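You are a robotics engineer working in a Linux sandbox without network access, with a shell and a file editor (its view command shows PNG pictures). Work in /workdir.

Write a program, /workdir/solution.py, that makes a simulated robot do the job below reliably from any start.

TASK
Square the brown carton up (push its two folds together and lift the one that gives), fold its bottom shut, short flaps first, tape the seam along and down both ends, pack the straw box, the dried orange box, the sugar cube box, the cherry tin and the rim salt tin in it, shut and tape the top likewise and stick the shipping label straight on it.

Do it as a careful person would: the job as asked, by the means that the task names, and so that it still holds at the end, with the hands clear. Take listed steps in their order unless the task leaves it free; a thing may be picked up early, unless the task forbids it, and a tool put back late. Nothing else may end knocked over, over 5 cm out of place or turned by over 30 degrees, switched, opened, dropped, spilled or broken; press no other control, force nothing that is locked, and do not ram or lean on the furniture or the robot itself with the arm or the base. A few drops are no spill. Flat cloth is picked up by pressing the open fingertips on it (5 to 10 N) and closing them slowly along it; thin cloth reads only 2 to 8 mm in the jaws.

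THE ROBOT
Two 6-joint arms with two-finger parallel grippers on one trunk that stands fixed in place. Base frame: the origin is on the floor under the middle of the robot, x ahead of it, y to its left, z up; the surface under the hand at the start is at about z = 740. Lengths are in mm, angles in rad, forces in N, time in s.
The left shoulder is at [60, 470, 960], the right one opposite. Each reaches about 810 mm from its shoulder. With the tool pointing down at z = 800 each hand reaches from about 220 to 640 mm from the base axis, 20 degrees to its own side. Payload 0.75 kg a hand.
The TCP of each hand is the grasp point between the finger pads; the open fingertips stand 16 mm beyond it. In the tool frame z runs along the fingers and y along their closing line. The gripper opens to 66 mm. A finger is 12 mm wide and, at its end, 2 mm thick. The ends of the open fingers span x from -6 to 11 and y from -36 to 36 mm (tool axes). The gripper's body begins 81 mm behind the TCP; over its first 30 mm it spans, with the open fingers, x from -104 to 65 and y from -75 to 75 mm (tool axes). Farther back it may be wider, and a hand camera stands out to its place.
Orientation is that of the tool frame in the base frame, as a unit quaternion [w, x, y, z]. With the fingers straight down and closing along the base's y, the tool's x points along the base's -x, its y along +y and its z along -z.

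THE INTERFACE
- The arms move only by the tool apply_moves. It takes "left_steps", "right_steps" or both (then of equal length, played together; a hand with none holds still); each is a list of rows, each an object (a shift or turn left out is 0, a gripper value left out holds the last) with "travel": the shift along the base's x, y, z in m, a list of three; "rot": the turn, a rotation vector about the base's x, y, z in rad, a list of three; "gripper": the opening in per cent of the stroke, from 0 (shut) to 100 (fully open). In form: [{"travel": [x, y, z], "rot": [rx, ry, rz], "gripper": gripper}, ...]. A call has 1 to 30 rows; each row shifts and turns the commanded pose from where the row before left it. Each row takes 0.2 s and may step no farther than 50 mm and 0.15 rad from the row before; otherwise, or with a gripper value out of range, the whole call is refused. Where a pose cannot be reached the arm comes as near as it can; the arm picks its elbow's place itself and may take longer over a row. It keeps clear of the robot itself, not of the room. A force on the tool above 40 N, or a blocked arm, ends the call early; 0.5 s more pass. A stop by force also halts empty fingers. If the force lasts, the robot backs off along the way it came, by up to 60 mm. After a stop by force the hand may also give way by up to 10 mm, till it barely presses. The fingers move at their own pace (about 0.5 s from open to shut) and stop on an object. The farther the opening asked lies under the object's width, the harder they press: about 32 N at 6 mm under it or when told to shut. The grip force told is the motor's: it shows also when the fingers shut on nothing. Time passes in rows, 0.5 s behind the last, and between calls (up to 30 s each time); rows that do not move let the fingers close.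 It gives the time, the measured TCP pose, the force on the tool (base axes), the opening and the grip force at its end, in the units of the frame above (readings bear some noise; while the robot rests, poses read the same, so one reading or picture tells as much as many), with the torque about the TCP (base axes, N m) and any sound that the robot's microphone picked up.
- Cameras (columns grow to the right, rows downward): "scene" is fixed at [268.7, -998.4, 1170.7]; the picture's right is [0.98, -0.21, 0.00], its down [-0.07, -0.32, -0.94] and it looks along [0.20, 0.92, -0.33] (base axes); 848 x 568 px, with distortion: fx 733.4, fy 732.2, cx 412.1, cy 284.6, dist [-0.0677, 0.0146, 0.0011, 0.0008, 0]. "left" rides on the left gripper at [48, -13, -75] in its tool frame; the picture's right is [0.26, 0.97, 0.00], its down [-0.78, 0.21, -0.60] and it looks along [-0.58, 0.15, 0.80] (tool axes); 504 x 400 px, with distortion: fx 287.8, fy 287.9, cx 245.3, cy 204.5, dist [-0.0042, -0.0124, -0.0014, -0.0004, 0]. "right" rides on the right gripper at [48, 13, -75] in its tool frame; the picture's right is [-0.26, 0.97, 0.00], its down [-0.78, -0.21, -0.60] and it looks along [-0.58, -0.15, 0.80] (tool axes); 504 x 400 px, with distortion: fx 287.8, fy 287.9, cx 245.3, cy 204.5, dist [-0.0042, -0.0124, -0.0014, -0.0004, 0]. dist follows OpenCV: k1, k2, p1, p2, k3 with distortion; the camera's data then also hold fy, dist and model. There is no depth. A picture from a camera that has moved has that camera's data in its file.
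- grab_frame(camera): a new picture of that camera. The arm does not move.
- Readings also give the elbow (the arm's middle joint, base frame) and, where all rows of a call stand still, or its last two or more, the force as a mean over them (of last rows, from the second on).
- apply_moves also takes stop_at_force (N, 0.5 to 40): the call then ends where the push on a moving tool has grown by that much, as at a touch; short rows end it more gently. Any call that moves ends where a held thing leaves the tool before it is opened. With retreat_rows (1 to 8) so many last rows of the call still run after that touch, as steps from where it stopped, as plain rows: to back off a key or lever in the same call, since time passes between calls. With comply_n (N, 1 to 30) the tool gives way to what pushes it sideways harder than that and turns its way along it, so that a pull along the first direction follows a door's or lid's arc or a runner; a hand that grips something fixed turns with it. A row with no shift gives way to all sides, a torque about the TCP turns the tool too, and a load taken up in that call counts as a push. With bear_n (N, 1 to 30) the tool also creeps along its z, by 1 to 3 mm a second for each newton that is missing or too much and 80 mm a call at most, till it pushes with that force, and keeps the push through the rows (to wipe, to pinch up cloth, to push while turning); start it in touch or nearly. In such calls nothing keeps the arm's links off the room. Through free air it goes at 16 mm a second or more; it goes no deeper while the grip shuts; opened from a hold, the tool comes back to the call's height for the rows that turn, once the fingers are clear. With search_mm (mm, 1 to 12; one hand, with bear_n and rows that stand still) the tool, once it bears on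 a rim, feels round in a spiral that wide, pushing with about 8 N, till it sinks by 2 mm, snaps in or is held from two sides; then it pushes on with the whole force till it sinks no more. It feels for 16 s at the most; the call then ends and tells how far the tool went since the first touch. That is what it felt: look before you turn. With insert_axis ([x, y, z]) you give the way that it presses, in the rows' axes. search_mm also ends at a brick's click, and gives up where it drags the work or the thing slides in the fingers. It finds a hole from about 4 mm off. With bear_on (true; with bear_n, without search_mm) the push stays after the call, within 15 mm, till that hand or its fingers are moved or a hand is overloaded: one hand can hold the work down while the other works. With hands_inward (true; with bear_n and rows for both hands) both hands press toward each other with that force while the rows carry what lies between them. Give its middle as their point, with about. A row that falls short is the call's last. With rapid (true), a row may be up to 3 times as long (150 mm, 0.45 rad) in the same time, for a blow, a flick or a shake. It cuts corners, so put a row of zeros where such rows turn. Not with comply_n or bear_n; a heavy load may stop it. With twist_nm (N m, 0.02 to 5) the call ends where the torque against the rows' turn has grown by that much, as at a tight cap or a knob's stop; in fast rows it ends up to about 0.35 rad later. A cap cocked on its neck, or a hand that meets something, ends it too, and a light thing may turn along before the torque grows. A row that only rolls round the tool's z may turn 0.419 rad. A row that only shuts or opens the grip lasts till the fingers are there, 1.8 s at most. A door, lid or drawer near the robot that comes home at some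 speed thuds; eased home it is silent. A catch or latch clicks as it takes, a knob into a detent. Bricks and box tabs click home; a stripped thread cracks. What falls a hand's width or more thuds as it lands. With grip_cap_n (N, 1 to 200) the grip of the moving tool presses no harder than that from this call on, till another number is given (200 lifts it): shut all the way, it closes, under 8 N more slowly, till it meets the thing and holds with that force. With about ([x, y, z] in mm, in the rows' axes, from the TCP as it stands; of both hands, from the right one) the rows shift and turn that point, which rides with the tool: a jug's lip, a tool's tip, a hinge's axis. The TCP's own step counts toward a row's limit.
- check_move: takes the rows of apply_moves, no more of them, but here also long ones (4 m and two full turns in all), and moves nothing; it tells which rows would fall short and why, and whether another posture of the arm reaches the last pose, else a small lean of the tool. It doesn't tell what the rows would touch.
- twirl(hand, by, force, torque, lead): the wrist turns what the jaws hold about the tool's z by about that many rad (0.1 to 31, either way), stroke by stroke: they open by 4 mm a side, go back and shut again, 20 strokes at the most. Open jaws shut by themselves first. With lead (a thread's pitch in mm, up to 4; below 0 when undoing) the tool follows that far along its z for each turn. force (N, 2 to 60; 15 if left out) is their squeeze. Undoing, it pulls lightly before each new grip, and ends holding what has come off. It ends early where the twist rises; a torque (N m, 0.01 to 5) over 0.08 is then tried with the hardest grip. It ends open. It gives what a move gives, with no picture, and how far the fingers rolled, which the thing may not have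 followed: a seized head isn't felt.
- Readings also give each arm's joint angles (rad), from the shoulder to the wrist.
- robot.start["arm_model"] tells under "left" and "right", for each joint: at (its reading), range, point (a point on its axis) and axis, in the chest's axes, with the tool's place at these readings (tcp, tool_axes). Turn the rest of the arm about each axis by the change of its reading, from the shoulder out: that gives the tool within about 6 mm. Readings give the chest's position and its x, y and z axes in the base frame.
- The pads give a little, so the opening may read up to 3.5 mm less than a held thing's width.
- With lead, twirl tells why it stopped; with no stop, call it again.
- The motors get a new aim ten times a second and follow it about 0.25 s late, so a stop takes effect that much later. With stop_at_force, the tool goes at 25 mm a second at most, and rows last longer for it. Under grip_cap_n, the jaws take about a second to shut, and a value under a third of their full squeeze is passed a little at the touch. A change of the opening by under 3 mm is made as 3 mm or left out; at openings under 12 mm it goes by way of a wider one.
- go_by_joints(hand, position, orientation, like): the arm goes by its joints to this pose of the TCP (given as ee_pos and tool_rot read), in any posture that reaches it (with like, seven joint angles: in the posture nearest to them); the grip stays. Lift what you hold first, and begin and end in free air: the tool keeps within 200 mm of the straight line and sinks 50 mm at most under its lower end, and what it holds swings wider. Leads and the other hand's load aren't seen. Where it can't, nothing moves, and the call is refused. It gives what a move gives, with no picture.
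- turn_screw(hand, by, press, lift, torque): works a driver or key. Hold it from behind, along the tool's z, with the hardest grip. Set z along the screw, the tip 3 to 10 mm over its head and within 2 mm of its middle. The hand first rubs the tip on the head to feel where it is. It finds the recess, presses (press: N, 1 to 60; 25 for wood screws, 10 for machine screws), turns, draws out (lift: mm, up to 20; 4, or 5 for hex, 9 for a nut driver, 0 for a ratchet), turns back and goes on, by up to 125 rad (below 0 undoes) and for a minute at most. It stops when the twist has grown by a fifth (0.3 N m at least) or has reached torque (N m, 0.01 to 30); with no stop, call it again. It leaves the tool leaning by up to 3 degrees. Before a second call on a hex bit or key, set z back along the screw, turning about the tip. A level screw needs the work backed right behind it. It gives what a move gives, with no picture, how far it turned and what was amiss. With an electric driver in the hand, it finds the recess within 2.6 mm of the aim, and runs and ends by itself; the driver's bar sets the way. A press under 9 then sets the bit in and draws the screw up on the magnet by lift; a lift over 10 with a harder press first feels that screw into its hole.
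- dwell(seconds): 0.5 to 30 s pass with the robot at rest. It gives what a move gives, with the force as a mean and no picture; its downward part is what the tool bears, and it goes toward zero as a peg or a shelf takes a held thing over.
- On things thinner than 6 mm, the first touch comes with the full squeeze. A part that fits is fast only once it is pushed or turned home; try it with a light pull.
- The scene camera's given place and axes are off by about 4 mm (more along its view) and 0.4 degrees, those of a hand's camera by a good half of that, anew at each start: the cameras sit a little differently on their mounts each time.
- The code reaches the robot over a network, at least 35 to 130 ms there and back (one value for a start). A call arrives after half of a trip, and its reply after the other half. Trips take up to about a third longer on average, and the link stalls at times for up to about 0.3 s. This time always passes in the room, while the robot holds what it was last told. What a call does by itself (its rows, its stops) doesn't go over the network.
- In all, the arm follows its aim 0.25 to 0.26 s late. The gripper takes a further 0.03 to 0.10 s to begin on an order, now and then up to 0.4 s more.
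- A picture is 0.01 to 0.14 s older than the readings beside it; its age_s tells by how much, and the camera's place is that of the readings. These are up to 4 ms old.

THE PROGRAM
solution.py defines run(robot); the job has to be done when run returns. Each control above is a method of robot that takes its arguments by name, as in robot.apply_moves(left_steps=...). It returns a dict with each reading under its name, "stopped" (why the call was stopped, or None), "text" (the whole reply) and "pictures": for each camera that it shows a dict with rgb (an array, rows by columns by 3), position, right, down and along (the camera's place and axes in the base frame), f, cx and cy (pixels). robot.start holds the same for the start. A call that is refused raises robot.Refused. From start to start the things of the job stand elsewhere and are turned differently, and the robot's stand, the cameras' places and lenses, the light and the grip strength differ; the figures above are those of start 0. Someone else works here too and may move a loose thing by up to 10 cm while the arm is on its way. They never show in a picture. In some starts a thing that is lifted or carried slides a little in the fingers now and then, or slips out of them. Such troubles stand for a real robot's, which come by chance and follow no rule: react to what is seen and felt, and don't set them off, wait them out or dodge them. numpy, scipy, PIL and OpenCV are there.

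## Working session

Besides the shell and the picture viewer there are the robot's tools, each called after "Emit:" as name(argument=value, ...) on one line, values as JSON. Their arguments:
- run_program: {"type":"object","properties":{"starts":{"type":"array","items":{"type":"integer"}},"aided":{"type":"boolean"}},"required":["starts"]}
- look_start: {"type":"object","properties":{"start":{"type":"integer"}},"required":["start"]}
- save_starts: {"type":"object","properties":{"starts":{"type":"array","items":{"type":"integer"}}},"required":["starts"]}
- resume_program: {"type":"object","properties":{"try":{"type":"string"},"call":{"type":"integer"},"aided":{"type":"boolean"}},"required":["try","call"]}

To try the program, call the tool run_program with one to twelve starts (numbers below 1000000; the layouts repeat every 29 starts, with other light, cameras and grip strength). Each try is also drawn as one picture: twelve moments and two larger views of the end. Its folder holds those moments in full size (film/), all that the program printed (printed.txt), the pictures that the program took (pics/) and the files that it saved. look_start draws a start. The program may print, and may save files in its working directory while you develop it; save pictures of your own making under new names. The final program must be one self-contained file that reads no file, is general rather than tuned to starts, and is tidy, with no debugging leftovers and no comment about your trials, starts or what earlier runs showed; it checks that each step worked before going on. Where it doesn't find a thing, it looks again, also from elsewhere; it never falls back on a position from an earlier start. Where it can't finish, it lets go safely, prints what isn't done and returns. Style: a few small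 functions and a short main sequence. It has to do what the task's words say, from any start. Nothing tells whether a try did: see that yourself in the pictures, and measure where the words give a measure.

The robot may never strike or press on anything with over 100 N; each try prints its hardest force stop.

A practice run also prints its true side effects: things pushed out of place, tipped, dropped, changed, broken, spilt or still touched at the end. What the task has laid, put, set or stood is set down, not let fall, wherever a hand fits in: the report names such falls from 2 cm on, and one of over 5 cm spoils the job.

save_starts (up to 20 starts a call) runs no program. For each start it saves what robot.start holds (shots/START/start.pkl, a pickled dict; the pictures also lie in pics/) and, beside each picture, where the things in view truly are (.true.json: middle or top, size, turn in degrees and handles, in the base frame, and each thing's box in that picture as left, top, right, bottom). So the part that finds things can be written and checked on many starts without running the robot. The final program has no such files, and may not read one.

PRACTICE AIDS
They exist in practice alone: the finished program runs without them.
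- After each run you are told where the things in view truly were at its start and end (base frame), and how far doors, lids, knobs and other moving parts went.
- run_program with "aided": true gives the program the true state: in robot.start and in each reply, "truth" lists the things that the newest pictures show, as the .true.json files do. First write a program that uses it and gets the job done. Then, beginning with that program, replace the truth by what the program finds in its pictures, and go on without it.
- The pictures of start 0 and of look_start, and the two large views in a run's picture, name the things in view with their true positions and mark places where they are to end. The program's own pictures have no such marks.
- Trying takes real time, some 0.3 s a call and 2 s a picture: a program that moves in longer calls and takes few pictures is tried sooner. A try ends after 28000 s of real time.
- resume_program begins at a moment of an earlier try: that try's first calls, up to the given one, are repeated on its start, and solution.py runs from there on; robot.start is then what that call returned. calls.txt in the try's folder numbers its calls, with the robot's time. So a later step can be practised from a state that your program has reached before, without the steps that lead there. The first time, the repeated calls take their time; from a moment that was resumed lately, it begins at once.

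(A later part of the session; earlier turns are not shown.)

```bash
cd /workdir && sed -n 340,370p job.py; cat whole.py gun.py; cat runs/093_start5/log.txt | head -80
```

```text
    rig.mark('filled')


def stick_label(rig, bench):
    left, right = rig.arms
    closed = bench.carton, (LENGTH + 2 * BOARD, WIDTH + 2 * BOARD, 2 * ON_BOTTOM)

    def merit(choice):
        askew, spot = choice
        taking, leaving = peeling(right, bench.label.pose, askew), laying(right, spot, label_grip(askew, 52))
        return min(0.25, ease(right, taking), ease(right, leaving), ease(left, [dabbing(spot, -48)]),
                   clearance(apply(leaving[-4], HAND_BODY), [closed]) / 50,
                   clearance(np.vstack([hand_at(tool, 24) for tool in taking]), [PLATFORM, *bench.gun.solids()]) / 80)

    def take(attempt):
        seek(rig, bench.label); rig.item(bench.label, 'seen')
        askew, spot = max(((askew, label_spot(bench.carton, along)) for askew in (-15, -30, -8, -22, -40)
                           for along in (10, 25, 45)), key=merit); print('askew', askew, merit((askew, spot)))
        peel_label(rig, peeling(right, bench.label.pose, askew))
        grip = label_grip(askew, 52)
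        above(rig, {right: laying(right, spot, grip)[0]}, 0); rig.lab('hover')
        return spot, inverse(label_at(rig, right.tool @ inverse(grip), PINCH, DROOP)) @ right.tool

    park(rig, left)
    spot, grip = retry(rig, take)
    lay_label(rig, spot, grip)
    shift, askew = gap(label_at(rig, spot, 0 * Z, 0), spot); print('label off by', shift, np.degrees(askew))
    if askew > 0.14:
        raise Failed("the shipping label lies askew")
import sys; sys.path.insert(0,'/workdir')
from gun import *
from job import *
@logged
def run(robot):
    g=DevRig(robot)
    b=g.mem['bench']=Bench(g); g.mark('bench'); make_room(g,b); erect(g,b); close_end(g,b); turn_upright(g,b); fill(g,b); close_end(g,b); stick_label(g,b)
    park(g,*g.arms)
from dev import *
from steps import *
ROLLER=vec(142,-50,0)
def gun_at(roller,s,psi):
    u=-Z*cos(psi)-s*sin(psi); w=np.cross(Z,s)
    return pose(roller,axes_from(w,x=u))@pose(-ROLLER)
def gs(g,tag=''):
    t=g.truth['red tape gun']; R=g.right
    print(g.n,tag,'gun',t['centre'],t['yaw'],t['tilt'],'in hand',np.round(apply(inverse(R.tool),np.array([t['centre'],t['handles'][0]])+(4,-2,0))).tolist() if 'red tape gun' in g.seen else None,{k:g.truth[k] for k in g.seen if 'tape' in k and 'gun' not in k})
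def held(g):
    T=g.truth['red tape gun']; p=apply(inverse(g.right.tool),np.array([T['centre'],T['handles'][0]])+(4,-2,0)); d=p[0]-p[1]
    beta=np.degrees(np.arctan2(d[2],d[0])); w=unit(np.cross(d,-Y)); u=turn(w,-np.degrees(np.arctan2(17,93.5)))@unit(d)
    return inverse(pose(p[0],np.column_stack([u,np.cross(w,u),w]))),beta
def dense(key,step=25):
    out=[key[0]]
    for a,b in zip(key,key[1:]):
        a,b=np.array(a,float),np.array(b,float); n=int(np.ceil(max(np.linalg.norm((b-a)[:2]),abs(b-a)[2]*3.3)/step))
        out+=[a+(b-a)*(i+1)/n for i in range(n)]
    return out
class Tp:
    def __init__(t,g,c,h):
        t.g,t.c,t.s=g,vec(*c),level(h+90); t.known=set(g.truth); t.H,_=held(g)
    def P(t,a,z,psi,x=0): return gun_at(t.c+t.s*a+Z*z+np.cross(Z,t.s)*x,t.s,psi)@t.H
    def rip(t): return 'heard: rip' in t.g.reply['text']
    def rep(t,tag,ang=True):
        g=t.g; R=g.right; h,b=held(g); r=apply(R.tool@inverse(h),ROLLER)-t.c; F=g.force(R); u=(R.tool@inverse(h))[:3,0]
        print(f'#{g.n} {tag} beta {b:.0f} roller along {r@t.s:.0f} across {r@np.cross(Z,t.s):.0f} z {r[2]:.0f} psi {np.degrees(np.arctan2(-u@t.s,-u[2])):.0f} F {F@t.s:.0f} {F[2]:.0f}',{k:g.truth[k] for k in g.seen if k not in t.known} or '',end=' ')
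        g.angles() if ang else print()
def _gun(g,tag=''):
    T=g.truth['red tape gun']; H,b=held(g); R=g.right
    print(f'#{g.n} {tag} gun',T['centre'],T['yaw'],T['tilt'],T['foot_top_z'][0],'grip at',np.round(H[:3,3],1),f'beta {b:.1f} w {g.width(R)} F',g.reply['right_gripper_force'],'e',np.round(R.tool[:3,3]-R.goal[:3,3]),np.round(R.read[3:],2),'' if 'red tape gun' in g.seen else 'STALE')
DevRig.gun=_gun
def true_gun(g):
    T=g.truth['red tape gun']; return pose(np.array(T['centre'])+(4,-2,0),turn(Z,T['yaw']))
def _tp(g,C,stage):
    R=g.right; h,b=held(g); G=inverse(C)@R.tool@inverse(h); r=apply(G,ROLLER); u=G[:3,0]; F=g.force(R)@C[:3,:3]
    e=(R.tool[:3,3]-R.goal[:3,3])@C[:3,:3]
    print(f'#{g.n} to {np.round(stage).astype(int)} beta {b:.0f} roller {r[0]:.0f} {ON_BOTTOM-r[2]:.0f} across {r[1]:.0f} psi {np.degrees(np.arctan2(-u[0],-u[2])):.0f} F {F[0]:.0f} {F[2]:.0f} e {np.round(e)}',end=' '); g.angles()
DevRig.tp=_tp
def logged(f):
    import contextlib,traceback
    def run(robot):
        with open('log.txt','w',buffering=1) as o, contextlib.redirect_stdout(o):
            try: f(robot); print('DONE')
            except Failed as e: print('FAILED',e); cv2.imwrite('p_999_scene.png',robot.grab_frame(camera='scene')['pictures']['scene']['rgb'][:,:,::-1])
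            except Exception: print('FAILED',traceback.format_exc()[-900:])
        L=open('log.txt').read().split('\n'); print('\n'.join(l[:110] for l in L if l.startswith(('Trying','FAILED','DONE','label off'))), [l[8:] for l in L if l.startswith('== mark')][-1:])
    return run
1 20 -45 30 wrist [176. 206. -83.] ok
1 20 -30 31 wrist [141. 152. -70.] ok
1 20 -15 32 wrist [121.  90. -62.] ok
  #6 >> ["right hand out of reach, approached as far as the arm can: row 8 (row 8: the arm would meet the robot's body; short by 6.0 mm and 0.052 rad)"]
1 20 15 swing a move was cut short (out of reach)
1 30 -45 69 wrist [190. 206. -55.] ok
1 30 -30 62 wrist [157. 152. -35.] ok
1 30 -15 55 wrist [139.  91. -23.] ok
1 30 15 58 wrist [145. -39. -24.] ok
6 20 -45 14 wrist [108. -97. -83.] row 15 (row 15: the arm would meet the robot's body; short by 10.0 mm and 0.0 rad; no clea
6 20 -30 15 wrist [ 107. -161.  -70.] ok
6 20 -15 27 wrist [ 123. -225.  -62.] ok
6 20 0 43 wrist [ 153. -283.  -59.] ok
6 20 15 56 wrist [ 197. -332.  -62.] ok
6 30 -45 31 wrist [119. -90. -55.] ok
6 30 -30 46 wrist [ 121. -152.  -35.] ok
6 30 -15 56 wrist [ 138. -215.  -23.] ok
6 30 0 71 wrist [ 169. -272.  -19.] ok
6 30 15 94 wrist [ 212. -322.  -24.] ok
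7 20 -45 38 wrist [193. 190. -83.] ok
7 20 -30 36 wrist [156. 138. -70.] ok
7 20 -15 38 wrist [134.  77. -62.] ok
  #27 >> ["right hand out of reach, approached as far as the arm can: row 9 (row 9: the arm would meet the robot's body; short by 9.0 mm and 0.087 rad)"]
7 20 15 swing a move was cut short (out of reach)
7 30 -45 75 wrist [207. 190. -55.] ok
7 30 -30 75 wrist [173. 138. -35.] ok
7 30 -15 66 wrist [152.  77. -23.] ok
7 30 15 68 wrist [153. -54. -24.] ok
  #34 >> ["right hand out of reach, approached as far as the arm can: row 21 (row 21: the arm would meet the robot's body; short by 5.0 mm and 0.052 rad)"]
12 20 -45 swing a move was cut short (out of reach)
12 20 -30 24 wrist [153. 116. -70.] row 11, 12, 13, 14, 15 (row 11: the arm would meet the robot's body; short by 8.0 mm and 0
12 20 -15 15 wrist [106.  70. -62.] row 10, 11, 12, 13, 14, 15 (row 10: the arm would meet the robot's body; short by 10.0 mm 
12 30 -45 60 wrist [220. 143. -55.] ok
12 30 -30 39 wrist [167. 109. -35.] ok
12 30 -15 14 wrist [122.  63. -23.] row 15 (row 15: the arm would meet the robot's body; short by 10.0 mm and 0.0 rad; no clea
13 20 -45 60 wrist [221. 161. -83.] ok
13 20 -30 43 wrist [178. 113. -70.] ok
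13 20 -15 43 wrist [148.  55. -62.] ok
  #44 >> ["right hand out of reach, approached as far as the arm can: row 9 (row 9: the arm would meet the robot's body; short by 4.0 mm and 0.035 rad)"]
13 20 15 swing a move was cut short (out of reach)
13 30 -45 92 wrist [234. 159. -55.] ok
13 30 -30 87 wrist [194. 111. -35.] ok
13 30 -15 75 wrist [166.  53. -23.] ok
13 30 15 72 wrist [152. -77. -24.] ok
16 20 -45 48 wrist [253. 253. -83.] ok
16 20 -30 28 wrist [193. 230. -70.] ok
16 20 -15 20 wrist [139. 192. -62.] row 14, 15 (row 14: the arm would meet the robot's body; short by 8.0 mm and 0.0 rad; no c
16 20 0 12 wrist [ 97. 142. -59.] row 9, 10, 11, 12, 13, 14, 15 (row 9: the arm would meet the robot's body; short by 8.0 mm
16 20 15 1 wrist [ 68.  83. -62.] row 8, 9, 10, 11, 12, 13, 14, 15 (row 8: the arm would meet the robot's body; short by 10.
16 30 -45 73 wrist [264. 245. -55.] ok
16 30 -30 59 wrist [206. 221. -35.] ok
16 30 -15 37 wrist [154. 182. -23.] ok
16 30 0 15 wrist [112. 131. -19.] row 13, 14, 15 (row 13: the arm would meet the robot's body; short by 5.0 mm and 0.0 rad; 
17 20 -45 33 wrist [184. 166. -83.] ok
17 20 -30 33 wrist [155. 109. -70.] ok
17 20 -15 43 wrist [141.  45. -62.] ok
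  #64 >> ["right hand out of reach, approached as far as the arm can: row 10 (row 10: the arm would meet the robot's body; short by 13.0 mm and 0.14 rad)"]
17 20 0 swing a move was cut short (out of reach)
17 20 15 46 wrist [161. -84. -62.] ok
17 30 -45 71 wrist [197. 168. -55.] ok
17 30 -30 73 wrist [171. 111. -35.] ok
17 30 -15 79 wrist [159.  48. -23.] ok
17 30 0 80 wrist [161. -18. -19.] ok
17 30 15 86 wrist [178. -81. -24.] ok
  #74 >> ["right hand out of reach, approached as far as the arm can: row 20 (row 20: the arm would meet the robot's body; short by 10.0 mm and 0.14 rad)"]
19 20 -45 swing a move was cut short (out of reach)
19 20 -30 36 wrist [156.  38. -70.] ok
  #78 >> ["right hand out of reach, approached as far as the arm can: row 9 (row 9: the arm would meet the robot's body; short by 5.0 mm and 0.035 rad)"]
19 20 0 swing a move was cut short (out of reach)
19 20 15 39 wrist [ 135. -154.  -62.] ok
  #81 >> ["right hand out of reach, approached as far as the arm can: row 19 (row 19: the arm would meet the robot's body; short by 8.0 mm and 0.122 rad)"]
19 30 -45 swing a move was cut short (out of reach)
19 30 -30 75 wrist [173.  38. -35.] ok
19 30 0 68 wrist [145. -89. -19.] ok
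19 30 15 68 wrist [ 153. -154.  -24.] ok
23 20 -45 34 wrist [200. 239. -83.] ok
23 20 -30 25 wrist [148. 200. -70.] ok
23 20 -15 21 wrist [108. 149. -62.] row 12, 13, 14, 15 (row 12: the arm would meet the robot's body; short by 6.0 mm and 0.0 r
23 20 0 12 wrist [ 81.  90. -59.] row 11, 12, 13, 14, 15 (row 11: the arm would meet the robot's body; short by 6.0 mm and 0
23 30 -45 64 wrist [213. 235. -55.] ok
```

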